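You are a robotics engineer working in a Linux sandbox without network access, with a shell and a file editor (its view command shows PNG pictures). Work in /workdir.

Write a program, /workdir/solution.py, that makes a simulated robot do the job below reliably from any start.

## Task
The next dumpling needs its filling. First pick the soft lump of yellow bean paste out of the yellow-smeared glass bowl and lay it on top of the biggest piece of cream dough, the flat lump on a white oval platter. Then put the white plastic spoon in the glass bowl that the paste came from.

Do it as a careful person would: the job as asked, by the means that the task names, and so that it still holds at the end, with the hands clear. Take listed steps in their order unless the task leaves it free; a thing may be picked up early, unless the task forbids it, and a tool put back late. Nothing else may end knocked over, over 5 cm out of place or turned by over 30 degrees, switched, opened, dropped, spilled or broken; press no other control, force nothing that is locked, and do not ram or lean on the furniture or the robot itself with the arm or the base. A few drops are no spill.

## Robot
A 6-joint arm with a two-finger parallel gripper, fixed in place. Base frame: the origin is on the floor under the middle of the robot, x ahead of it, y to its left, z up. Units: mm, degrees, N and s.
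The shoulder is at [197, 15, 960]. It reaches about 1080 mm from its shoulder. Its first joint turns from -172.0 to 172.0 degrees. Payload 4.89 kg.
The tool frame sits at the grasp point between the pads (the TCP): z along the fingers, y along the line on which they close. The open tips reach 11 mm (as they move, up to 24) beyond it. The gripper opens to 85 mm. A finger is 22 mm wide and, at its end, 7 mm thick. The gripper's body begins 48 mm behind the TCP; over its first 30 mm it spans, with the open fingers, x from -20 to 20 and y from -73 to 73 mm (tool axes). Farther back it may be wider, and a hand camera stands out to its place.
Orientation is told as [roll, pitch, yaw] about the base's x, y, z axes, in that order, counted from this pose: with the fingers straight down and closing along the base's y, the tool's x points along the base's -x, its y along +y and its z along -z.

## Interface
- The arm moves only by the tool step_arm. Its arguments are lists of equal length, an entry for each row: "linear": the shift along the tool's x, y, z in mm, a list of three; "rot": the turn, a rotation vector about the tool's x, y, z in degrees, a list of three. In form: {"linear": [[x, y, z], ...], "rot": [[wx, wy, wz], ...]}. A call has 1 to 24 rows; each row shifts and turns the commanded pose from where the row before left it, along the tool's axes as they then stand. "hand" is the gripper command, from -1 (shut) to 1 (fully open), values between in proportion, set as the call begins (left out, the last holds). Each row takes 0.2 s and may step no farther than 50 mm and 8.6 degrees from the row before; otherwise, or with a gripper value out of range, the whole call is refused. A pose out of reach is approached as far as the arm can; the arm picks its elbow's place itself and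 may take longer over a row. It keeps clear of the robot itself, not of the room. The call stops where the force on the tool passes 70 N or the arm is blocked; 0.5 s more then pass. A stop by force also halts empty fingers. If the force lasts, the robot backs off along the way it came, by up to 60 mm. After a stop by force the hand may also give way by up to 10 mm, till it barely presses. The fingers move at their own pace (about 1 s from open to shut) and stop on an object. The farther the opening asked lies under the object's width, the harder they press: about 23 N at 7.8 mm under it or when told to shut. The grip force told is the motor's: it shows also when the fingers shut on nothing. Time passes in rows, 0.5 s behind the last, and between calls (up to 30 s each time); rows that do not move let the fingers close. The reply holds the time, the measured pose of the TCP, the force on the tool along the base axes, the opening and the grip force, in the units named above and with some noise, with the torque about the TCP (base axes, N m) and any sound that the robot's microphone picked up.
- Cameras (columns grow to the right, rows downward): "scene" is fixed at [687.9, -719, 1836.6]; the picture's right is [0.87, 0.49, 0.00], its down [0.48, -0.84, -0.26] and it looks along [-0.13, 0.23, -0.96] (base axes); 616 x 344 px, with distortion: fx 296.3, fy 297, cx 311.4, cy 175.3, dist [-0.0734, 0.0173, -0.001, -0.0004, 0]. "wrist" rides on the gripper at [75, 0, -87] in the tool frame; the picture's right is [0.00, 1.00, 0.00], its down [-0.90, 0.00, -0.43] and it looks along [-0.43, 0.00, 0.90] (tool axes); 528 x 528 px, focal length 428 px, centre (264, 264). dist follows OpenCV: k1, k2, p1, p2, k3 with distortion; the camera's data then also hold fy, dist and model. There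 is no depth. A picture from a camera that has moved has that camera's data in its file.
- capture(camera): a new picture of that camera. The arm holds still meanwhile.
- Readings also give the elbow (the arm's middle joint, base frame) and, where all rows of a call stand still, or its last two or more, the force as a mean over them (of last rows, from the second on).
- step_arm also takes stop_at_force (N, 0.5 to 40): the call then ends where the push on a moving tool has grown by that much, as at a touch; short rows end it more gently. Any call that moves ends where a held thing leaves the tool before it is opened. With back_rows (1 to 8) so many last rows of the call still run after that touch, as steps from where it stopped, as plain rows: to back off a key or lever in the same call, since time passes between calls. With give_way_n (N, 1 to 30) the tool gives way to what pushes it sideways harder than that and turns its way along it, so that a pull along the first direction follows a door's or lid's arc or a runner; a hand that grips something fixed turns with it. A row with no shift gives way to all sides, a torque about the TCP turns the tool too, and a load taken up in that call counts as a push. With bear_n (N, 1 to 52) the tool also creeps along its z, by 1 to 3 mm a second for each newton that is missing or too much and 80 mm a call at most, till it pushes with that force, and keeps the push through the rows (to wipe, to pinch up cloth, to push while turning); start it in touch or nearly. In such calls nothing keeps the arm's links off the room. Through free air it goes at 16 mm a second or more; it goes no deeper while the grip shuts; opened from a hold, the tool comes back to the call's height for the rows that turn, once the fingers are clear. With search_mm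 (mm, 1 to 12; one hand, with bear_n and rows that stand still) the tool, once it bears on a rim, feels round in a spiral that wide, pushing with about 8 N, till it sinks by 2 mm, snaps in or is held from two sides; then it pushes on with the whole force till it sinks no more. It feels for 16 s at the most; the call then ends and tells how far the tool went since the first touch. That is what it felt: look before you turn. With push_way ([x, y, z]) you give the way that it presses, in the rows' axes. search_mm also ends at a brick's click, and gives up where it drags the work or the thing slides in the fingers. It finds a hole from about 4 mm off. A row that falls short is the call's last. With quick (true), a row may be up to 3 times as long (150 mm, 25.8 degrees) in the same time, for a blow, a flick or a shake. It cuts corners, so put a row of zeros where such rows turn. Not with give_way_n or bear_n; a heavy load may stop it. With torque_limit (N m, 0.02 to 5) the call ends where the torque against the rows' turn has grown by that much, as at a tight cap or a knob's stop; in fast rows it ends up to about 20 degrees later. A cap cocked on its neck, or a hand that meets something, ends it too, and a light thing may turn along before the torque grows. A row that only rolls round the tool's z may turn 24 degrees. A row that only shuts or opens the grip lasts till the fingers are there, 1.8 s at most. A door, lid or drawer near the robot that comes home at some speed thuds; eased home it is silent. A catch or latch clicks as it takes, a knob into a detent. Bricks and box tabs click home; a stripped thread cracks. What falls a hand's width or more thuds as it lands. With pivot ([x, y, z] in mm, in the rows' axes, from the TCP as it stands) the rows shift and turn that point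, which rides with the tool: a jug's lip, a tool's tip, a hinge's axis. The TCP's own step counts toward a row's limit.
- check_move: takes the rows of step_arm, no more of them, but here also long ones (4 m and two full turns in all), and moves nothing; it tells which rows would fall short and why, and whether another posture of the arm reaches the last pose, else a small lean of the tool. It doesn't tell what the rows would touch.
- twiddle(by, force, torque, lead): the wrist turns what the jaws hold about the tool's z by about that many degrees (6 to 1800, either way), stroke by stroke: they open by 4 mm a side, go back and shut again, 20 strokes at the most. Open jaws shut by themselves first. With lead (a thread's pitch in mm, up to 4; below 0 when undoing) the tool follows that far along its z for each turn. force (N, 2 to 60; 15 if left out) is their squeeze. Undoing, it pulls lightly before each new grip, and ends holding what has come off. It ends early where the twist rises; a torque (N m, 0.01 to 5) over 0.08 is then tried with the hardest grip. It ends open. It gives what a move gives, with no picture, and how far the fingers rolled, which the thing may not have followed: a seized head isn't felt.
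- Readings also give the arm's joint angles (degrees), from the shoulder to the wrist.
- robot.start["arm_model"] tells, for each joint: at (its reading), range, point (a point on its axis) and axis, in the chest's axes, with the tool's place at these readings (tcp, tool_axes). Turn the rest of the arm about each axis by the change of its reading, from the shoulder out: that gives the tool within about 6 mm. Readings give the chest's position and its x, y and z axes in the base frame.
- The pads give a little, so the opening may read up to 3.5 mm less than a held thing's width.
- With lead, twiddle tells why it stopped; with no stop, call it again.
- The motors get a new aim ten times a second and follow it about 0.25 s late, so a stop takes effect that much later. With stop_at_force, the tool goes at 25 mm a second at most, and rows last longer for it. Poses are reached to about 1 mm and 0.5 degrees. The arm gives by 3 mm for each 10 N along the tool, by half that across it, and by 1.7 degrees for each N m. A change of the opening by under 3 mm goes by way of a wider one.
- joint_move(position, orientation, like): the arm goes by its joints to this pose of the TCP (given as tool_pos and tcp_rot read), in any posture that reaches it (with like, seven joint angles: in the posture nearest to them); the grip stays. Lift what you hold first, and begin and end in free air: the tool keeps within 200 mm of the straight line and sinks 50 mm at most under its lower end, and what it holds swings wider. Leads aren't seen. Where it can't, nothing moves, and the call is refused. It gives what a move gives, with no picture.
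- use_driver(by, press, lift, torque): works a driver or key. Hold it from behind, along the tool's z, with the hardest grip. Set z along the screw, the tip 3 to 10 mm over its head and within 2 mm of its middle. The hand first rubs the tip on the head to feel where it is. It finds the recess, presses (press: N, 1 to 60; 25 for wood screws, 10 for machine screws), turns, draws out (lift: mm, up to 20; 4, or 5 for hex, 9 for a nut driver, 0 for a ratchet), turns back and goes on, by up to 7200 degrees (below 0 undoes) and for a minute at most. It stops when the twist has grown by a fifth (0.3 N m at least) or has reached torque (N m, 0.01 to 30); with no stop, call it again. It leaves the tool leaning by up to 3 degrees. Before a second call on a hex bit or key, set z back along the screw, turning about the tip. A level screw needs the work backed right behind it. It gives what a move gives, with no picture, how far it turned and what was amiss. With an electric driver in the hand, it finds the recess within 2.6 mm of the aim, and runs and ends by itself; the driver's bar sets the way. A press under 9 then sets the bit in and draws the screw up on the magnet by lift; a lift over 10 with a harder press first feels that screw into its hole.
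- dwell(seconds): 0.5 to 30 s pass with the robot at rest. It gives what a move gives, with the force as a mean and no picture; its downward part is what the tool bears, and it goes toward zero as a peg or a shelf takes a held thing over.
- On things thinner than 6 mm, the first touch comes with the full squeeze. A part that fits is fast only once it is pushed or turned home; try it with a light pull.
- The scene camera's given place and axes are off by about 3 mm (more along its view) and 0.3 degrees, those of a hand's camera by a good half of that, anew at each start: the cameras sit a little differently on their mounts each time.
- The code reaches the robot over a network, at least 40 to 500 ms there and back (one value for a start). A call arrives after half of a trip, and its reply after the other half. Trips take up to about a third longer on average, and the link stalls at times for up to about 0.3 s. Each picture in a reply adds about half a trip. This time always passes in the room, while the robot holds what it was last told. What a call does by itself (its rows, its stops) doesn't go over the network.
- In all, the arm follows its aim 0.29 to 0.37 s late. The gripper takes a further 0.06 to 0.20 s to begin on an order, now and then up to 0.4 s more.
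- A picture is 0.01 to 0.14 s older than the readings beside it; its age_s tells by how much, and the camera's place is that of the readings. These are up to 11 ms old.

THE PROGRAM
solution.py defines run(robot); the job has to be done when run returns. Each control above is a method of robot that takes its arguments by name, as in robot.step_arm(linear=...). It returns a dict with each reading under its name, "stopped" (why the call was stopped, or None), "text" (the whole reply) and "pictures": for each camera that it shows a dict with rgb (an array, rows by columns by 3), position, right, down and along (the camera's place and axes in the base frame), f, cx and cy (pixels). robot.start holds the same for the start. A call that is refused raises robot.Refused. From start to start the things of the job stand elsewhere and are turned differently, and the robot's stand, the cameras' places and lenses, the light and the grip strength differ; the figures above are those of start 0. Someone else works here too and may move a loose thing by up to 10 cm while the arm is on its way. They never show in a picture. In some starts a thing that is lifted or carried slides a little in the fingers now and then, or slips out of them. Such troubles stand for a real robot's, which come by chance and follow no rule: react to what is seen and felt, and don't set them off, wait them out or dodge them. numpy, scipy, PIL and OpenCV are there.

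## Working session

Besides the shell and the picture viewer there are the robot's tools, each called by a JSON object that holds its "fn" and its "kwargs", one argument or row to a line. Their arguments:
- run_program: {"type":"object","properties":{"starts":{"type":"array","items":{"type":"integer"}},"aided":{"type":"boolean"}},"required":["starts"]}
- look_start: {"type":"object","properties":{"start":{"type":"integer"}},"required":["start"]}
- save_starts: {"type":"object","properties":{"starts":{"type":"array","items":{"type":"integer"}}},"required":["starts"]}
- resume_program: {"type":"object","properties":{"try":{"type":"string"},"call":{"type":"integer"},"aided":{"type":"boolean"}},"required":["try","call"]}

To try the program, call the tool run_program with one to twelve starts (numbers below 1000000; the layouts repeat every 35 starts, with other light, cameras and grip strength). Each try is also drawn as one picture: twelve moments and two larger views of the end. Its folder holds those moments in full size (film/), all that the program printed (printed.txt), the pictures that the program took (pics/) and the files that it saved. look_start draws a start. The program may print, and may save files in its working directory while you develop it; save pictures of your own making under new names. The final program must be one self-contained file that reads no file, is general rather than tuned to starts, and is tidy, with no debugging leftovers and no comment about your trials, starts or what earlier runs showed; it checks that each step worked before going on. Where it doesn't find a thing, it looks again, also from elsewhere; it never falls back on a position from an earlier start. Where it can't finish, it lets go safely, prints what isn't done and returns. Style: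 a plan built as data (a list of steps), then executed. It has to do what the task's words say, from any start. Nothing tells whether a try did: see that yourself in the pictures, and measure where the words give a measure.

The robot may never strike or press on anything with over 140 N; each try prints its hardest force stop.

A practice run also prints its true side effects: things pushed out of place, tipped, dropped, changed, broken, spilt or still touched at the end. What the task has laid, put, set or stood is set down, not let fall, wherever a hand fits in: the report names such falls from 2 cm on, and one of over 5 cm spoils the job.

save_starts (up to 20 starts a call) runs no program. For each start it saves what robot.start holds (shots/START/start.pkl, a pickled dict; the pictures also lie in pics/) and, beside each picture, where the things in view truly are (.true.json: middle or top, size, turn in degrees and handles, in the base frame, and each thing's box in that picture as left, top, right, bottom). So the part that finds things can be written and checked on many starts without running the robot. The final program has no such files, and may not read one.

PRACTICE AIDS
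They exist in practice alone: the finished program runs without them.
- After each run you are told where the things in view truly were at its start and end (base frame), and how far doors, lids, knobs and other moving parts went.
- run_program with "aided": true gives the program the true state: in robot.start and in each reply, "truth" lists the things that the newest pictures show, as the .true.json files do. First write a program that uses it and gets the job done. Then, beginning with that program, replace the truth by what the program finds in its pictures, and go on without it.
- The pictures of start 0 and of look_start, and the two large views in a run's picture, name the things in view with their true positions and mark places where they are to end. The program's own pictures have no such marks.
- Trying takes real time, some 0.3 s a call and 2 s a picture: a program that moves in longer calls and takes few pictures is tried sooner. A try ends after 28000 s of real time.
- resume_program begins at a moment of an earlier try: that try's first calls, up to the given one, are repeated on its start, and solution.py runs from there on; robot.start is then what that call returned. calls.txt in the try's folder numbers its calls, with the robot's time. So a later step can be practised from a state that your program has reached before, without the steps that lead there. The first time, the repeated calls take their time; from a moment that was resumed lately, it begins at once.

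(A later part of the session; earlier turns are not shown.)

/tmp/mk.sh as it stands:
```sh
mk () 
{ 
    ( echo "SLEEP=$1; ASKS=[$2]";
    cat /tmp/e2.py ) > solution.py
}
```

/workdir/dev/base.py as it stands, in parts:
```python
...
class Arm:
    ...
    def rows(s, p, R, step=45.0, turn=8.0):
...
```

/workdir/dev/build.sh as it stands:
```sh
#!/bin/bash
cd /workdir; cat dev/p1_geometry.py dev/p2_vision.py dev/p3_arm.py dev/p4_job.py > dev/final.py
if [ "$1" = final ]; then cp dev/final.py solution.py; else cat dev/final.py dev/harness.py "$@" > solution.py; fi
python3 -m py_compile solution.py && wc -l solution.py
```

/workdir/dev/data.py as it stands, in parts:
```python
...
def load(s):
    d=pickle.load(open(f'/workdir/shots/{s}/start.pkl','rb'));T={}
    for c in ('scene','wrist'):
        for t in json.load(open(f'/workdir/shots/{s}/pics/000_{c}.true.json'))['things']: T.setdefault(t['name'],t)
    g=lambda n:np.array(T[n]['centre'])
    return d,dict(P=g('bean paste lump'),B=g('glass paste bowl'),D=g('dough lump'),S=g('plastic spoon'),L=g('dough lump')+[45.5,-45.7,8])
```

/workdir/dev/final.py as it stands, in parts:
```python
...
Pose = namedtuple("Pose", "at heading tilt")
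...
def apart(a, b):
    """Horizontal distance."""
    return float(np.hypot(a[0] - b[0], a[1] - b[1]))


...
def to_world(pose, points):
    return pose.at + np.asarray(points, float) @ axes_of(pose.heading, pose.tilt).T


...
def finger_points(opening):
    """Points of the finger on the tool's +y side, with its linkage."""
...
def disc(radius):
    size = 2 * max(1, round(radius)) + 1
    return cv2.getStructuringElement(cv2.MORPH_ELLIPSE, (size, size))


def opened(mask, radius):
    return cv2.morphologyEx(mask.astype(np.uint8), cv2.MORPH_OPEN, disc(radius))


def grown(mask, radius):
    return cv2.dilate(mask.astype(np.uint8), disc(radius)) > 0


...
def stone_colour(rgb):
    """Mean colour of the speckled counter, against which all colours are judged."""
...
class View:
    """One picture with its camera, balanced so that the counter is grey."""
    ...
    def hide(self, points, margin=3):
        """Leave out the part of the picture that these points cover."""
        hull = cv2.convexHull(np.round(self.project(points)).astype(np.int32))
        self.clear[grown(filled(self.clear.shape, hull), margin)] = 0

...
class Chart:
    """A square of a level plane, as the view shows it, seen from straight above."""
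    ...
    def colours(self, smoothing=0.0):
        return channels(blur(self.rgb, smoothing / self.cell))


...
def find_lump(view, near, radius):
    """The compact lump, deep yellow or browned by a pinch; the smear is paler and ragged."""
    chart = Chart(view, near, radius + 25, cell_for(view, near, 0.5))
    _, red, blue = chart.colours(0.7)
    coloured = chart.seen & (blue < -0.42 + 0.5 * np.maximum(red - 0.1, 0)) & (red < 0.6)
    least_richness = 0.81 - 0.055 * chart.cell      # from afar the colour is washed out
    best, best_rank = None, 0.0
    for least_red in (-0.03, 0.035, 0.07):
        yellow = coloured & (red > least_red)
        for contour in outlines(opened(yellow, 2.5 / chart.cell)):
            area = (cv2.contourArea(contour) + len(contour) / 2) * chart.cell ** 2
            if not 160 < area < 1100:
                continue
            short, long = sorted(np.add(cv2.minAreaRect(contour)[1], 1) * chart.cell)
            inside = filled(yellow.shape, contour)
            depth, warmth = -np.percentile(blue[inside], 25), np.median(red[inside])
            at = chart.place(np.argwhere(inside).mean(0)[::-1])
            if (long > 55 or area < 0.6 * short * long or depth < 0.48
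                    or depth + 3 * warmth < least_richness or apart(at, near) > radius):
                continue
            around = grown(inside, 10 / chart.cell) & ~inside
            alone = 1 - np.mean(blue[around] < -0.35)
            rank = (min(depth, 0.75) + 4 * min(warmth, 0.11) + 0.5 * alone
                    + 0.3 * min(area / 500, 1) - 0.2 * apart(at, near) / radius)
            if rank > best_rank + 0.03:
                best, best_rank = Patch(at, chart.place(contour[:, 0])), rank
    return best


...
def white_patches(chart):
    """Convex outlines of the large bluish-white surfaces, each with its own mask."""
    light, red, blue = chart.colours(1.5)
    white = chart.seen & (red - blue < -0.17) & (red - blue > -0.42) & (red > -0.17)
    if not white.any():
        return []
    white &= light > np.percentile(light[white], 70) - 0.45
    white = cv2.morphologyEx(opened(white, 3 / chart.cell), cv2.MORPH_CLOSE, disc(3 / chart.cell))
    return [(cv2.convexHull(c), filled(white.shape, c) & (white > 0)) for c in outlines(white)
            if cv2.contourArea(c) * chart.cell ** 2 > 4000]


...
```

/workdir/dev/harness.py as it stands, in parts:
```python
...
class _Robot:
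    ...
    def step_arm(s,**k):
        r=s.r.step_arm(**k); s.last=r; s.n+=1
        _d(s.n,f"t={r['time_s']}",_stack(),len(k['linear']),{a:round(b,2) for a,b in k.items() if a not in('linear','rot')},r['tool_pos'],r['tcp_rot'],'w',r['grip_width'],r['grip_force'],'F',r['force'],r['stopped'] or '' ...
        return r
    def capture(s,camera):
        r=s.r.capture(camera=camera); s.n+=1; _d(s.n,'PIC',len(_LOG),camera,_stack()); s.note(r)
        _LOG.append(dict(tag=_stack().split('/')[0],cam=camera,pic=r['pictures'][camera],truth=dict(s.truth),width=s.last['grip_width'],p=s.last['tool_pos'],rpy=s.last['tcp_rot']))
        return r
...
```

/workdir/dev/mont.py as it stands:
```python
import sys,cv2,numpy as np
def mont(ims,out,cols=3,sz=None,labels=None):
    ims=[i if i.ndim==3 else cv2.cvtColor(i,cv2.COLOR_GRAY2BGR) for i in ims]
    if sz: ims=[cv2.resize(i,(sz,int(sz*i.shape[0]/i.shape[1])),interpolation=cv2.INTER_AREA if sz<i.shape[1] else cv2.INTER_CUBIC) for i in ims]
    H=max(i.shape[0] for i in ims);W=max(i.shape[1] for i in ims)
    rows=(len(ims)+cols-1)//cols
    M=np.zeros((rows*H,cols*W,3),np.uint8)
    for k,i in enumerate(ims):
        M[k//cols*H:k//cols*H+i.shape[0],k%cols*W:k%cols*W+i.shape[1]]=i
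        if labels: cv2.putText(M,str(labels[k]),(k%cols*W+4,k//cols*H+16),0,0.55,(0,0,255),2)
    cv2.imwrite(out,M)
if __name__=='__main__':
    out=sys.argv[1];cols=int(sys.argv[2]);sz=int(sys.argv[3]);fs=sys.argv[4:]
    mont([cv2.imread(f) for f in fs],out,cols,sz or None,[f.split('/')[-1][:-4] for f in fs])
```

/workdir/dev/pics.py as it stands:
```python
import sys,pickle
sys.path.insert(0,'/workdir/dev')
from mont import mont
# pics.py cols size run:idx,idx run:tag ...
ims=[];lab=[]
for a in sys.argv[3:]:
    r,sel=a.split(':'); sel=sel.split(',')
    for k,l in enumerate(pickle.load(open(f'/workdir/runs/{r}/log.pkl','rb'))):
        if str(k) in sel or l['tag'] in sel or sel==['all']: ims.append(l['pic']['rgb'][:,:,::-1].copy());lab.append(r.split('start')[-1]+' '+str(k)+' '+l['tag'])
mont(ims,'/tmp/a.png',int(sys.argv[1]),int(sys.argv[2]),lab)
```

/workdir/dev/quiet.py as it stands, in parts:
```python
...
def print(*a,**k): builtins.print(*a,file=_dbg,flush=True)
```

View /tmp/a.png

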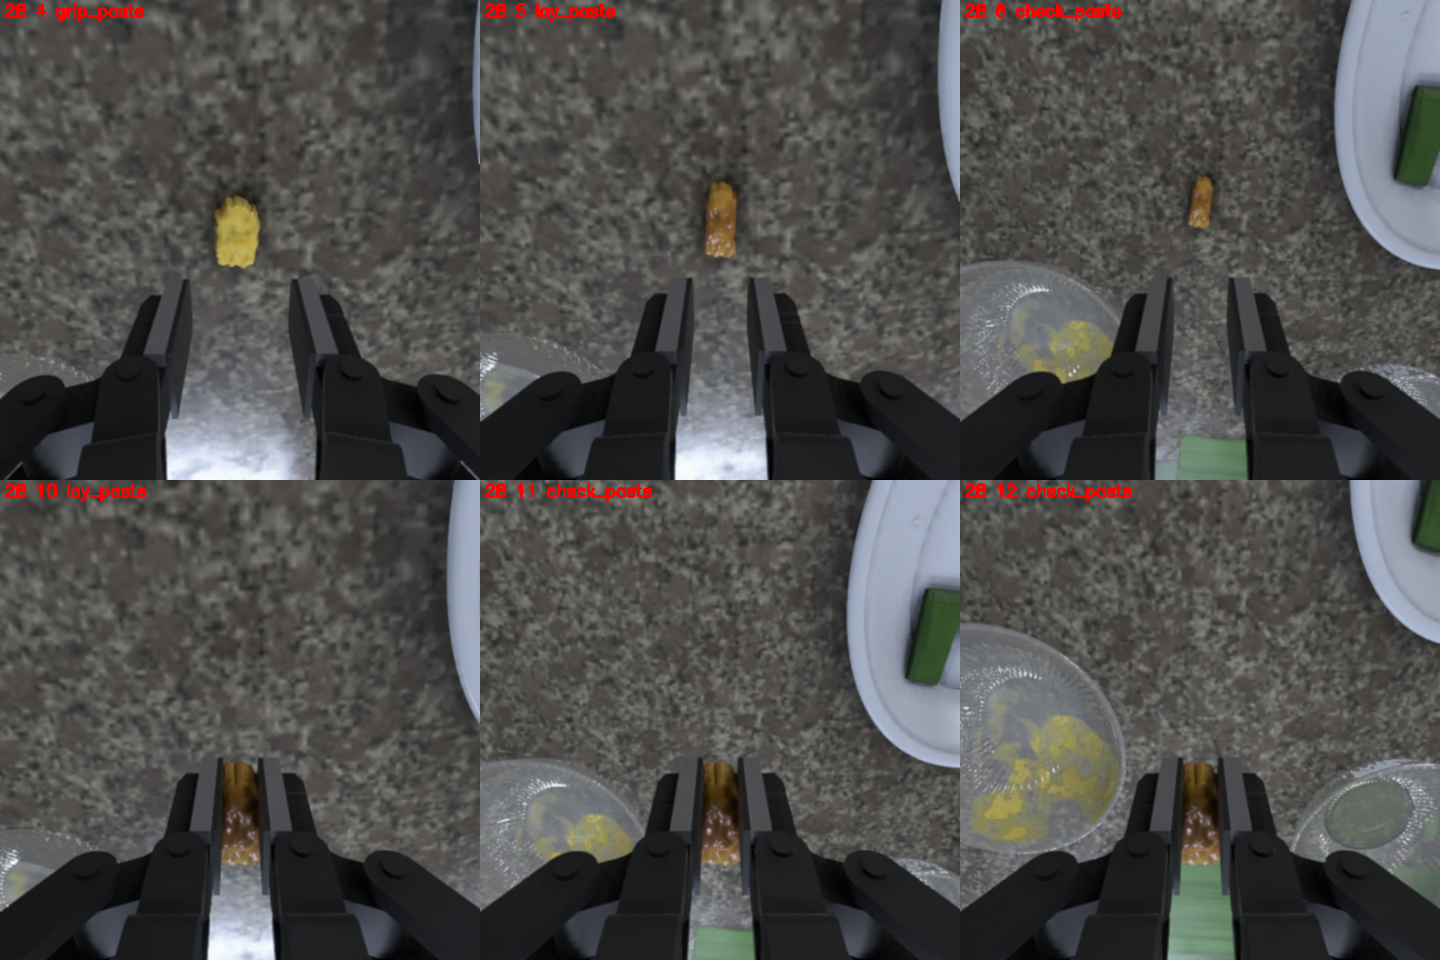

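```bash
cd /workdir && grep -hE "^hand|CHANGE lift|SIZE   lift" runs/012_start18/debug.txt runs/012_start3/debug.txt | cut -c1-120 | head -40; cat > /tmp/e2.py <<'E'
import pickle,time,numpy as np
def run(robot):
    L=[]; T=[robot.start['time_s']]
    def so(w):
        r=robot.step_arm(linear=[[0,0,0]],rot=[[0,0,0]],hand=w/42.5-1)
        print('%.1f %+.1f %.1f %.1fs %s'%(w,r['grip_width']-w,r['grip_force'],r['time_s']-T[0],'STOP' if r['stopped'] else '-'),end=' | '); T[0]=r['time_s']
    def mv(lin):
        r=robot.step_arm(linear=lin,rot=[[0,0,0]]*len(lin)); print('%.1f %.1f %s'%(r['grip_width'],r['grip_force'],r['stopped'] or '-'),end=' | ')
    time.sleep(SLEEP)
    for w in ASKS: so(w)
    mv([[0,0,-10]]*8)
    L.append(dict(tag=str(ASKS),pic=robot.capture(camera='wrist')['pictures']['wrist']))
    for k in range(2):
        mv([[25,0,0]]*4+[[0,0,0]]*2+[[0,25,-10]]*3+[[0,0,0]]*2+[[-25,0,0]]*4+[[0,-25,10]]*3); time.sleep(8)
    mv([[0,0,0]])
    L.append(dict(tag=str(ASKS),pic=robot.capture(camera='wrist')['pictures']['wrist']))
    pickle.dump(L,open('log.pkl','wb'))
E
. /tmp/mk.sh; mk 0.07 "19.0"
```

```text
hand 33 33.3 0.1 None
hand 26 26.4 0.0 None
hand 23 23.2 0.0 None
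SIZE   lift ([635.0, -524.0, 805.0], np.float64(13.9), 812.0)
hand 20 20.3 0.4 None
   CHANGE lift bean paste lump [635.0, -524.0, 805.0] -> [635.0, -524.0, 815.0] None None tcp [635.5, -524.3, 835.4]
SIZE   lift ([635.0, -524.0, 815.0], np.float64(14.7), 821.0)
hand 45 45.2 0.1 None
hand 42 42.0 0.1 None
hand 38 37.9 0.1 None
hand 35 34.7 0.1 None
hand 32 32.1 0.0 None
SIZE   lift ([706.0, -524.0, 805.0], np.float64(30.2), 812.0)
hand 29 28.6 0.1 None
SIZE   lift ([709.0, -525.0, 805.0], np.float64(31.2), 812.0)
hand 26 24.2 0.3 None
SIZE   lift ([708.0, -524.0, 805.0], np.float64(29.2), 812.0)
hand 23 21.1 0.5 None
   CHANGE lift bean paste lump [708.0, -523.0, 806.0] -> [708.0, -524.0, 814.0] None None tcp [706.2, -524.0, 834.7]
SIZE   lift ([708.0, -524.0, 814.0], np.float64(24.6), 822.0)
hand 45 45.2 0.0 None
```

{"fn": "resume_program", "kwargs": {
  "try": "040_start28",
  "call": 15
}}

```text
start 28: the program ran to its end; ended at 63 s after 7 calls; force stops 0; side effects: paste is still touched; picture: runs/041_start28/film.png
truly, at the start (base frame, mm): bean paste lump middle [635.0, -524.0, 805.0]; dough lump middle [642.0, -242.0, 810.0]; plastic spoon middle [753.0, -263.0, 823.0], turned -174.0 degrees; glass paste bowl middle [628.0, -691.0, 832.0], turned 178.0 degrees; dough piece middle [670.0, -245.0, 811.0]; dough piece middle [678.0, -263.0, 811.0]; oval platter middle [687.0, -288.0, 818.0], turned -150.0 degrees
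truly, at the end (base frame, mm): bean paste lump middle [635.0, -522.0, 886.0]; dough lump middle [642.0, -242.0, 810.0]; plastic spoon middle [753.0, -263.0, 823.0], turned -174.0 degrees; glass paste bowl middle [628.0, -691.0, 832.0], turned 178.0 degrees; untied leaf parcel middle [704.0, -375.0, 811.0]; untied leaf parcel middle [736.0, -345.0, 810.0]; oval platter middle [687.0, -288.0, 818.0], turned -150.0 degrees; glass oil bowl middle [886.0, -544.0, 832.0], turned -135.0 degrees; dough piece middle [678.0, -263.0, 811.0]; dough piece middle [670.0, -245.0, 811.0]; leaf shred middle [943.0, -510.0, 801.0]; rice bowl middle [943.0, -417.0, 826.0], turned -135.0 degrees; banana leaf middle [938.0, -677.0, 801.0]; banana leaf middle [957.0, -691.0, 808.0]
truly, parts that move: top island drawer unit drawer slides from 0 (shut) to 475 (open) mm: 0 at the start, 0 to 0 on the way, 0 at the end; second island drawer unit drawer slides from 0 (shut) to 475 (open) mm: 0 at the start, 0 to 0 on the way, 0 at the end
19.0 -0.5 0.2 1.2s - | 18.5 0.1 - | 18.5 0.1 - | 18.5 0.5 - | 18.5 0.1 - |
```

```bash
cd /workdir && . /tmp/mk.sh && mk 0.02 "19.6,29,18.6,29,17.6"
```

```text
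(no output)
```

{"fn": "resume_program", "kwargs": {
  "try": "040_start28",
  "call": 15
}}

```text
start 28: the program ran to its end; ended at 72 s after 11 calls; force stops 0; side effects: paste is still touched; picture: runs/042_start28/film.png
truly, at the start (base frame, mm): bean paste lump middle [635.0, -524.0, 805.0]; dough lump middle [642.0, -242.0, 810.0]; plastic spoon middle [753.0, -263.0, 823.0], turned -174.0 degrees; glass paste bowl middle [628.0, -691.0, 832.0], turned 178.0 degrees; dough piece middle [670.0, -245.0, 811.0]; dough piece middle [678.0, -263.0, 811.0]; oval platter middle [687.0, -288.0, 818.0], turned -150.0 degrees
truly, at the end (base frame, mm): bean paste lump middle [637.0, -524.0, 885.0]; dough lump middle [642.0, -242.0, 810.0]; plastic spoon middle [753.0, -263.0, 823.0], turned -174.0 degrees; glass paste bowl middle [628.0, -691.0, 832.0], turned 178.0 degrees; untied leaf parcel middle [704.0, -375.0, 811.0]; untied leaf parcel middle [736.0, -345.0, 810.0]; oval platter middle [687.0, -288.0, 818.0], turned -150.0 degrees; glass oil bowl middle [886.0, -544.0, 832.0], turned -135.0 degrees; dough piece middle [678.0, -263.0, 811.0]; dough piece middle [670.0, -245.0, 811.0]; leaf shred middle [943.0, -510.0, 801.0]; rice bowl middle [943.0, -417.0, 826.0], turned -135.0 degrees; banana leaf middle [938.0, -677.0, 801.0]; banana leaf middle [957.0, -691.0, 808.0]
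19.6 +0.1 0.1 5.8s - | 29.0 -0.2 0.0 1.4s - | 18.6 +0.6 0.6 1.3s - | 29.0 +0.2 0.0 1.2s - | 17.6 -1.8 0.9 1.2s - | 15.8 0.5 - | 15.8 0.4 - | 15.8 0.5 - | 15.8 0.2 - |
```

```bash
cd /workdir && . /tmp/mk.sh && mk 0.16 "19.8"
```

```text
(no output)
```

{"fn": "resume_program", "kwargs": {
  "try": "040_start28",
  "call": 15
}}

```text
start 28: the program ran to its end; ended at 63 s after 7 calls; force stops 0; side effects: paste is still touched; picture: runs/043_start28/film.png
truly, at the start (base frame, mm): bean paste lump middle [635.0, -524.0, 805.0]; dough lump middle [642.0, -242.0, 810.0]; plastic spoon middle [753.0, -263.0, 823.0], turned -174.0 degrees; glass paste bowl middle [628.0, -691.0, 832.0], turned 178.0 degrees; dough piece middle [670.0, -245.0, 811.0]; dough piece middle [678.0, -263.0, 811.0]; oval platter middle [687.0, -288.0, 818.0], turned -150.0 degrees
truly, at the end (base frame, mm): bean paste lump middle [635.0, -522.0, 886.0]; dough lump middle [642.0, -242.0, 810.0]; plastic spoon middle [753.0, -263.0, 823.0], turned -174.0 degrees; glass paste bowl middle [628.0, -691.0, 832.0], turned 178.0 degrees; untied leaf parcel middle [704.0, -375.0, 811.0]; untied leaf parcel middle [736.0, -345.0, 810.0]; oval platter middle [687.0, -288.0, 818.0], turned -150.0 degrees; glass oil bowl middle [886.0, -544.0, 832.0], turned -135.0 degrees; dough piece middle [678.0, -263.0, 811.0]; dough piece middle [670.0, -245.0, 811.0]; leaf shred middle [943.0, -510.0, 801.0]; rice bowl middle [943.0, -417.0, 826.0], turned -135.0 degrees; banana leaf middle [938.0, -677.0, 801.0]; banana leaf middle [957.0, -691.0, 808.0]
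19.8 -0.1 0.1 1.3s - | 19.7 0.0 - | 19.7 0.2 - | 19.7 0.3 - | 19.7 0.1 - |
```

```bash
cd /workdir && grep "PIC.*\(hover\|in_hand\)\|choose\|lower \|PRINT\|TRUE bean\|crossing\|close_softly\|release/set\|find_lump" runs/040_start33/debug.txt | sed -n '14,78p' | cut -c1-175
```

```text
      TRUE bean paste lump [733.0, -300.0, 815.0] None None
       choose (22.9, (array([ 709.1, -240.3,  842.9]), -107.8, -0.1), 26.3, None, 'counter', 799.9)
25 PIC 7 wrist lay_paste/paste_in_hand/view_of
       find_lump (array([ 710.2, -239.6,  862.9]), 16, '->', None, None)
PRINT lay paste: the bean paste is not in the hand
PRINT check paste: the paste does not lie on the dough
       find_lump (array([ 735.6, -299.2,  805.4]), 25, '->', (array([ 734.2, -301.6,  805.4]),), array([12.2, 38. ]))
       crossing (array([ 732.8, -297.9,  816.3]), 0.28820718649312754)
       choose (0.1, (array([ 732.8, -297.9,  835.2]), 333.0, 0.0), 24.0, 10.117004060750718, 'counter', 799.9)
38 PIC 12 wrist grip_paste/hover/view_of
       find_lump (array([ 732.8, -297.9,  816.3]), 10, '->', (array([ 733.2, -297.5,  816.3]),), array([12.5, 38.9]))
       lower -5.188755883280578
42 t=78.8 grip_paste/close_softly/set_opening 1 {'hand': -0.76} [734.3, -295.7, 831.5] [0.0, -0.1, -27.2] w 11.0 0.8 F [-0.2, -0.8, 0.2]  
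44 PIC 13 wrist lay_paste/paste_in_hand/view_of
      TRUE bean paste lump [735.0, -298.0, 887.0] None None
       find_lump (array([ 732.5, -298.5,  882.6]), 16, '->', (array([ 739.7, -299. ,  882.6]),), array([ 7.6, 46.1]))
      TRUE bean paste lump [731.0, -250.0, 871.0] None None
       choose (14.8, (array([ 707. , -243.1,  843. ]), 62.8, -0.0), 20.0, None, 'counter', 799.9)
48 PIC 15 wrist lay_paste/paste_in_hand/view_of
      TRUE bean paste lump [708.0, -242.0, 867.0] None None
       find_lump (array([ 709.4, -237.4,  863.2]), 16, '->', (array([ 707.1, -241.9,  863.2]),), array([34.7,  7.4]))
       lower None
51 t=93.9 lay_paste/release/set_opening 1 {'hand': -0.53} [709.3, -239.4, 842.2] [-0.2, -0.1, 62.7] w 19.4 0.0 F [0.2, 0.1, 1.3]  
      TRUE bean paste lump [681.0, -227.0, 812.0] None None
PRINT check paste: the paste does not lie on the dough
       find_lump (array([ 678.7, -224.3,  822.4]), 25, '->', (array([ 680. , -222.6,  822.4]),), array([34.9, 19.6]))
       crossing (array([ 681.2, -225.2,  813.9]), 0.5920852489426435)
       choose (25.1, (array([ 681.2, -225.2,  832.5]), 336.0, 0.0), 45.2, 22.206814790691922, 'counter', 799.9)
64 PIC 20 wrist grip_paste/hover/view_of
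       find_lump (array([ 681.2, -225.2,  813.9]), 10, '->', (array([ 680.7, -224.6,  813.9]),), array([36.1, 20.2]))
       lower 6.846942025645944
68 t=121.2 grip_paste/close_softly/set_opening 1 {'hand': -0.28} [681.1, -225.8, 843.6] [-0.1, 0.0, -23.8] w 30.9 0.0 F [0.6, 0.4, 0.4]  
69 t=122.4 grip_paste/close_softly/set_opening 1 {'hand': -0.09} [681.1, -225.8, 843.6] [-0.1, 0.0, -23.8] w 38.7 0.1 F [-0.4, 0.2, 0.5]  
70 t=123.8 grip_paste/close_softly/set_opening 1 {'hand': -0.35} [681.1, -225.8, 843.6] [-0.1, 0.0, -23.8] w 27.5 0.1 F [0.8, 0.1, -1.0]  
71 t=125.2 grip_paste/close_softly/set_opening 1 {'hand': -0.15} [681.1, -225.8, 843.6] [-0.1, 0.0, -23.8] w 36.8 0.1 F [-0.4, 0.8, -0.7]  
72 t=126.6 grip_paste/close_softly/set_opening 1 {'hand': -0.41} [681.1, -225.8, 843.6] [-0.1, 0.0, -23.8] w 24.9 0.0 F [-0.1, 0.3, 0.1]  
73 t=127.8 grip_paste/close_softly/set_opening 1 {'hand': -0.22} [681.1, -225.8, 843.6] [-0.1, 0.0, -23.8] w 33.7 0.1 F [0.6, -0.2, -0.8]  
74 t=129.1 grip_paste/close_softly/set_opening 1 {'hand': -0.48} [681.1, -225.8, 843.6] [-0.1, 0.0, -23.8] w 22.5 0.2 F [0.7, -0.6, 0.7]  
76 PIC 21 wrist lay_paste/paste_in_hand/view_of
       find_lump (array([ 679.3, -223.3,  882.3]), 16, '->', None, None)
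PRINT lay paste: the bean paste is not in the hand
PRINT check paste: the paste does not lie on the dough
       find_lump (array([ 683.1, -225.9,  805.4]), 25, '->', (array([ 682.7, -228. ,  805.4]),), array([37.4, 20.9]))
       crossing (array([ 681.1, -225.2,  813.9]), 0.25830814402781854)
       choose (25.1, (array([ 681.1, -225.2,  832.5]), 336.0, 0.0), 47.2, 21.71687381042486, 'counter', 799.9)
87 PIC 25 wrist grip_paste/hover/view_of
       find_lump (array([ 681.1, -225.2,  813.9]), 10, '->', (array([ 680.4, -224.9,  813.9]),), array([35.9, 20.3]))
       lower 7.7227549596076415
91 t=154.4 grip_paste/close_softly/set_opening 1 {'hand': -0.23} [679.4, -224.1, 844.3] [0.1, -0.2, -24.1] w 32.8 0.0 F [0.0, 0.0, 0.3]  
92 t=155.6 grip_paste/close_softly/set_opening 1 {'hand': -0.03} [679.4, -224.1, 844.3] [0.1, -0.2, -24.1] w 41.5 0.0 F [0.1, 0.2, 0.1]  
93 t=156.8 grip_paste/close_softly/set_opening 1 {'hand': -0.29} [679.4, -224.1, 844.3] [0.1, -0.2, -24.1] w 30.8 0.1 F [-0.4, 0.3, 0.6]  
94 t=158.1 grip_paste/close_softly/set_opening 1 {'hand': -0.1} [679.4, -224.1, 844.3] [0.1, -0.2, -24.1] w 38.8 0.0 F [0.1, -0.3, 0.4]  
95 t=159.5 grip_paste/close_softly/set_opening 1 {'hand': -0.36} [679.4, -224.1, 844.3] [0.1, -0.2, -24.1] w 27.7 0.0 F [0.1, 1.2, -0.5]  
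96 t=160.7 grip_paste/close_softly/set_opening 1 {'hand': -0.16} [679.4, -224.1, 844.3] [0.1, -0.2, -24.1] w 35.3 0.1 F [0.5, 0.6, 0.1]  
97 t=162.1 grip_paste/close_softly/set_opening 1 {'hand': -0.42} [679.4, -224.1, 844.3] [0.1, -0.2, -24.1] w 24.9 0.0 F [0.8, -0.2, -0.1]  
98 t=163.5 grip_paste/close_softly/set_opening 1 {'hand': -0.23} [679.4, -224.1, 844.3] [0.1, -0.2, -24.1] w 32.9 0.0 F [-0.3, -0.2, 0.1]  
99 t=164.9 grip_paste/close_softly/set_opening 1 {'hand': -0.49} [679.4, -224.1, 844.3] [0.1, -0.2, -24.1] w 21.6 0.1 F [-0.5, 0.0, 0.3]  
101 PIC 26 wrist lay_paste/paste_in_hand/view_of
       find_lump (array([ 679.9, -225. ,  882. ]), 16, '->', None, None)
PRINT lay paste: the bean paste is not in the hand
PRINT check paste: the paste does not lie on the dough
       find_lump (array([ 683. , -225.6,  805.4]), 25, '->', (array([ 682.9, -227.8,  805.4]),), array([37.1, 20.8]))
       crossing (array([ 681.2, -225. ,  813.8]), 0.5885938422443135)
       choose (25.1, (array([ 681.2, -225. ,  832.4]), 336.0, 0.0), 47.2, 21.716873810424868, 'counter', 799.9)
112 PIC 30 wrist grip_paste/hover/view_of
```

```bash
cd /workdir && python3 dev/pics.py 3 480 040_start33:12,13,15,16,20,21
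```

```text
(no output)
```

View /tmp/a.png

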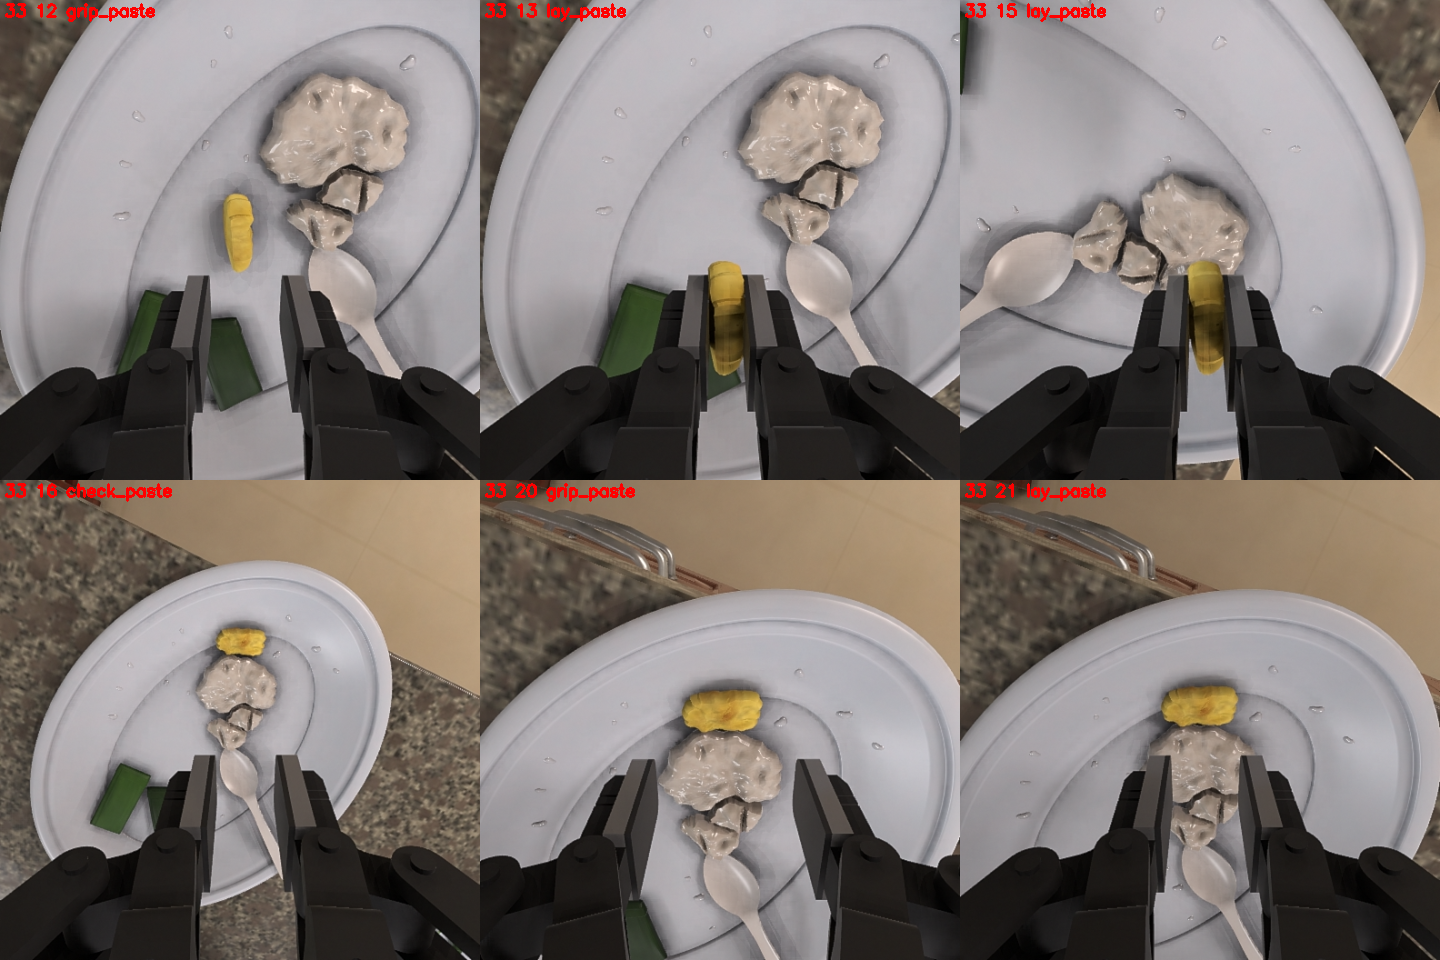

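```bash
cd /workdir && python3 - <<'E'
def sub(f,a,b):
    s=open(f).read(); assert s.count(a)==1,(f,a,s.count(a)); open(f,'w').write(s.replace(a,b))
f='dev/p2_vision.py'
sub(f,'''    coloured = chart.seen & (blue < -0.42 + 0.5 * np.maximum(red - 0.1, 0)) & (red < 0.6)
''','''    coloured = chart.seen & (np.maximum(red, 0.1) - blue > 0.52) & (red < 0.6)
''')
sub(f,'''        yellow = coloured & (red > least_red)
''','''        yellow = closed(coloured & (red > least_red), 1 / chart.cell)
''')
sub(f,'''def grown(mask''','''def closed(mask, radius):
    return cv2.morphologyEx(mask.astype(np.uint8), cv2.MORPH_CLOSE, disc(radius))


def grown(mask''')
sub(f,"white = cv2.morphologyEx(opened(white, 3 / chart.cell), cv2.MORPH_CLOSE, disc(3 / chart.cell))","white = closed(opened(white, 3 / chart.cell), 3 / chart.cell)")
E
dev/build.sh; cat > /tmp/t26.py <<'E'
import sys,pickle,numpy as np,cv2
sys.path.insert(0,'/workdir/dev')
from final import *
np.set_printoptions(precision=2,suppress=True,linewidth=200)
for r,ks in (('040_start28',range(4,12)),('027_start28',(5,6,7,19,20,24)),('027_start29',(7,13)),('040_start33',(13,15,16,20,21))):
  L=pickle.load(open(f'/workdir/runs/{r}/log.pkl','rb'))
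  stone=stone_colour(L[0]['pic']['rgb'])
  for k in ks:
    l=L[k]; v=View(l['pic'],stone); t=np.array(l['truth']['bean paste lump']['centre'],float)
    pose=Pose(np.array(l['p'],float),l['rpy'][2],-l['rpy'][1])
    for side in (1,-1): v.hide(to_world(pose,finger_points(l['width'])*[1,side,1]))
    inhand=np.linalg.norm(t-pose.at)<35
    f=find_lump(v,t,20 if inhand else 150)
    ch=Chart(v,t,30,.5); _,red,blue=ch.colours(.7); m=ch.seen&(np.maximum(red,.1)-blue>.52)
    print(r,k,'hand' if inhand else '',None if f is None else (f.at-t,np.array(cv2.minAreaRect(f.outline[:,:2].astype(np.float32))[1])), (-np.percentile(blue[m],[10,25])) if m.any() else '')
E
python3 /tmp/t26.py
```

```text
1089 solution.py
040_start28 4  (array([1.04, 0.07, 0.  ]), array([21.22, 37.02])) [0.73 0.7 ]
040_start28 5  (array([-1.49,  3.85,  0.  ]), array([15.01, 37.98])) [0.69 0.64]
040_start28 6  (array([-1.44,  3.28,  0.  ]), array([15.38, 39.56])) [0.69 0.63]
040_start28 7  (array([-1.09,  3.18,  0.  ]), array([15.28, 39.53])) [0.69 0.63]
040_start28 8  (array([-3.48,  4.65,  0.  ]), array([16.01, 31.42])) [0.7  0.63]
040_start28 9  (array([-1.57,  3.51,  0.  ]), array([15.27, 38.99])) [0.72 0.64]
040_start28 10 hand None [0.93 0.82]
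040_start28 11 hand None [0.97 0.81]
027_start28 5  (array([-2.87,  5.49,  0.  ]), array([14.03, 34.49])) [0.69 0.6 ]
027_start28 6  (array([-1.37,  4.18,  0.  ]), array([14.23, 40.66])) [0.63 0.59]
027_start28 7  (array([-1.38,  4.23,  0.  ]), array([14.14, 39.92])) [0.62 0.58]
027_start28 19  None 
027_start28 20  None 
027_start28 24  None Traceback (most recent call last):
  File "/tmp/t26.py", line 6, in <module>
    L=pickle.load(open(f'/workdir/runs/{r}/log.pkl','rb'))
                  ~~~~^^^^^^^^^^^^^^^^^^^^^^^^^^^^^^^^^^^
FileNotFoundError: [Errno 2] No such file or directory: '/workdir/runs/027_start29/log.pkl'
```

```bash
cd /workdir && cat > /tmp/t27.py <<'E'
import sys,pickle,numpy as np,cv2
sys.path.insert(0,'/workdir/dev')
from final import *
L=pickle.load(open('/workdir/runs/040_start28/log.pkl','rb'))
stone=stone_colour(L[0]['pic']['rgb']); rows=[]
for k in (8,9,10,11):
    l=L[k]; v=View(l['pic'],stone); t=np.array(l['truth']['bean paste lump']['centre'],float)
    pose=Pose(np.array(l['p'],float),l['rpy'][2],-l['rpy'][1])
    for side in (1,-1): v.hide(to_world(pose,finger_points(l['width'])*[1,side,1]))
    ch=Chart(v,t,40,.5); _,red,blue=ch.colours(.7); m=ch.seen&(np.maximum(red,.1)-blue>.52)
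    g=lambda a:cv2.cvtColor(np.clip(a*255,0,255).astype(np.uint8),cv2.COLOR_GRAY2BGR)
    rows.append(np.hstack([np.clip(ch.rgb[...,::-1]*1.5,0,255).astype(np.uint8),g(red),g(-blue),g(m*1.),g((m&(red<.6))*1.),g(1.*opened(closed(m&(red<.6),2),5))]))
    print(np.percentile(red[m],[50,75,90,99]))
cv2.imwrite('/tmp/a.png',cv2.resize(np.vstack(rows),None,fx=1.4,fy=1.4))
E
python3 /tmp/t27.py
```

```text
[0.27451992 0.31257653 0.33575354 0.37443289]
[0.27035999 0.30971801 0.33793426 0.37246776]
[0.29279757 0.32247233 0.3435411  0.46124902]
[0.28926229 0.31937057 0.34052479 0.43217537]
```

View /tmp/a.png

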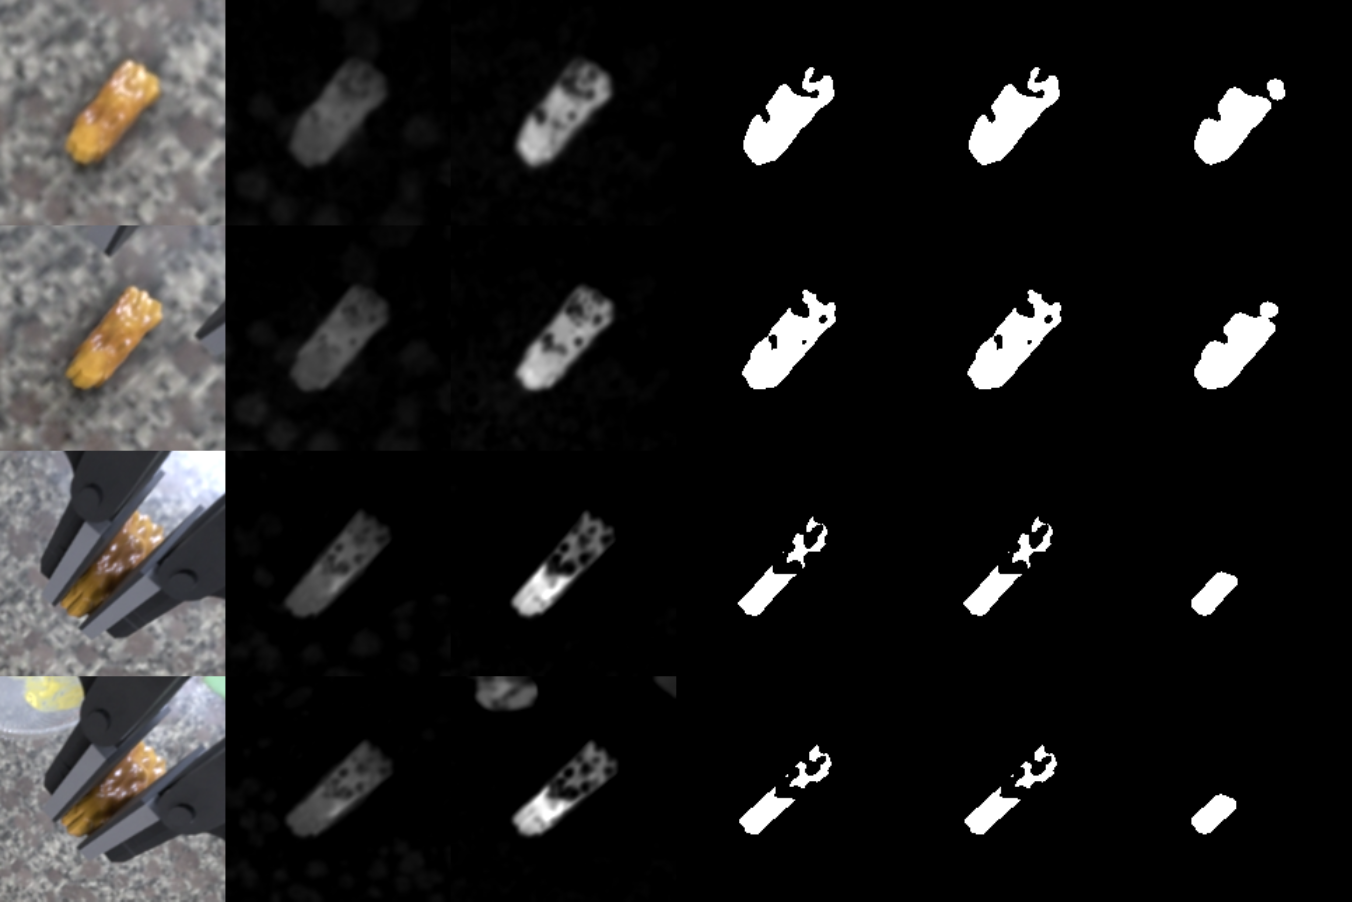

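```bash
cd /workdir && python3 - <<'E'
def sub(f,a,b):
    s=open(f).read(); assert s.count(a)==1,(f,a,s.count(a)); open(f,'w').write(s.replace(a,b))
f='dev/p2_vision.py'
sub(f,'''    coloured = chart.seen & (np.maximum(red, 0.1) - blue > 0.52) & (red < 0.6)
''','''    coloured = chart.seen & ((blue < -0.42) | ((red > 0.18) & (blue < -0.1))) & (red < 0.6)
''')
E
dev/build.sh; sed -i "s/('027_start29',(7,13)),//" /tmp/t26.py; python3 /tmp/t26.py; cat > /tmp/t28.py <<'E'
import sys,pickle,glob,numpy as np,cv2
sys.path.insert(0,'/workdir/dev')
from final import *
np.set_printoptions(precision=1,suppress=True,linewidth=200)
for r in sorted(glob.glob('/workdir/runs/02[456]_start*')):
  try: L=pickle.load(open(r+'/log.pkl','rb'))
  except: continue
  stone=stone_colour(L[0]['pic']['rgb']); out=[]
  for k,l in enumerate(L):
    if l['cam']!='wrist' or not (l['tag'] in('check_paste','lay_paste') or k in(2,4)): continue
    v=View(l['pic'],stone); t=np.array(l['truth']['bean paste lump']['centre'],float)
    pose=Pose(np.array(l['p'],float),l['rpy'][2],-l['rpy'][1])
    for side in (1,-1): v.hide(to_world(pose,finger_points(l['width'])*[1,side,1]))
    f=find_lump(v,t,20)
    out.append('--' if f is None else '%.0f:%.0fx%.0f'%(apart(f.at,t),*sorted(cv2.minAreaRect(f.outline[:,:2].astype(np.float32))[1])))
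  print(r[-11:],' '.join(out))
E
python3 /tmp/t28.py
```

```text
1089 solution.py
040_start28 4  (array([1.04, 0.07, 0.  ]), array([21.22, 37.02])) [0.73 0.7 ]
040_start28 5  (array([-0.28,  1.6 ,  0.  ]), array([16.18, 39.52])) [0.69 0.64]
040_start28 6  (array([-0.97,  1.87,  0.  ]), array([16.83, 38.86])) [0.69 0.63]
040_start28 7  (array([-0.87,  1.74,  0.  ]), array([17.09, 38.41])) [0.69 0.63]
040_start28 8  (array([-1.4 ,  2.25,  0.  ]), array([17.57, 38.9 ])) [0.7  0.63]
040_start28 9  (array([-0.5 ,  1.73,  0.  ]), array([16.15, 39.14])) [0.72 0.64]
040_start28 10 hand None [0.93 0.82]
040_start28 11 hand None [0.97 0.81]
027_start28 5  (array([-1.  ,  3.19,  0.  ]), array([15.45, 41.71])) [0.69 0.6 ]
027_start28 6  (array([-0.74,  2.65,  0.  ]), array([15.89, 41.54])) [0.63 0.59]
027_start28 7  (array([-0.76,  2.63,  0.  ]), array([15.94, 41.76])) [0.62 0.58]
027_start28 19  None 
027_start28 20  None 
027_start28 24  None 
040_start33 13 hand (array([1.68, 0.49, 0.  ]), array([ 7.48, 44.06])) [0.71 0.64]
040_start33 15 hand (array([-2.34, -2.6 ,  0.  ]), array([32.88,  7.12])) [0.74 0.7 ]
040_start33 16  (array([0.31, 1.85, 0.  ]), array([34.98, 19.71])) [0.73 0.69]
040_start33 20  (array([0.46, 2.  , 0.  ]), array([36.41, 20.26])) [0.73 0.69]
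040_start33 21  (array([0.08, 1.7 , 0.  ]), array([36.14, 20.28])) [0.74 0.69]
/024_start4 5:21x36 5:21x36 4:15x37 3:15x35 5:15x37 5:19x36 5:18x36
/025_start1 5:21x36 4:21x36 3:14x37 2:14x35 2:14x37 4:18x35 4:18x35
025_start11 1:21x36 1:21x37 1:15x39 1:15x36 1:15x38 1:19x37 2:19x37
025_start14 1:21x36 1:24x35 2:21x28 2:21x24 3:21x28 2:23x26 2:23x26
/025_start2 0:21x35 1:20x36 2:17x36 3:16x32 2:16x36 0:18x35 0:18x35
025_start20 2:22x36 1:28x36 3:20x39 1:19x24 3:20x38 3:24x28 3:23x29
025_start24 1:21x36 1:23x35 1:21x27 0:21x24 0:21x26 2:22x26 2:22x26
025_start44 2:21x37 2:21x36 0:16x38 1:15x36 0:15x37 1:19x36 1:19x36
025_start45 2:21x36 1:26x36 1:23x30 1:22x22 1:22x29 2:23x27 2:23x27
/025_start5 2:21x37 2:21x37 1:14x38 1:14x32 1:14x38 2:18x36 2:18x36
/025_start8 2:21x36 2:24x35 2:21x27 0:21x25 1:21x26 1:23x26 1:23x26 2:23x26 1:23x26 1:23x26 1:23x26 1:23x26 -- 1:23x27
026_start13 2:22x36 1:21x36 1:14x37 1:14x35 0:14x36 1:19x35 1:19x35
026_start15 0:22x36 1:23x36 1:21x28 1:21x26 1:21x27 1:23x26 1:22x27
026_start17 1:22x36 1:21x36 1:15x37 1:14x35 0:14x36 1:19x34 1:19x34
026_start21 1:21x36 1:21x36 2:15x37 1:15x35 1:15x38 1:18x35 1:18x35
026_start22 2:22x36 2:21x36 1:15x37 0:14x35 2:14x37 2:19x34 2:19x35
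026_start23 3:22x37 2:21x37 2:14x38 2:14x36 3:15x38 2:20x36 2:20x35
/026_start6 2:21x36 1:21x36 1:13x38 1:14x36 1:14x38 1:18x36 1:18x36
/026_start9 1:21x36 1:20x35 1:15x37 1:15x34 0:15x36 1:20x34 1:20x35
```

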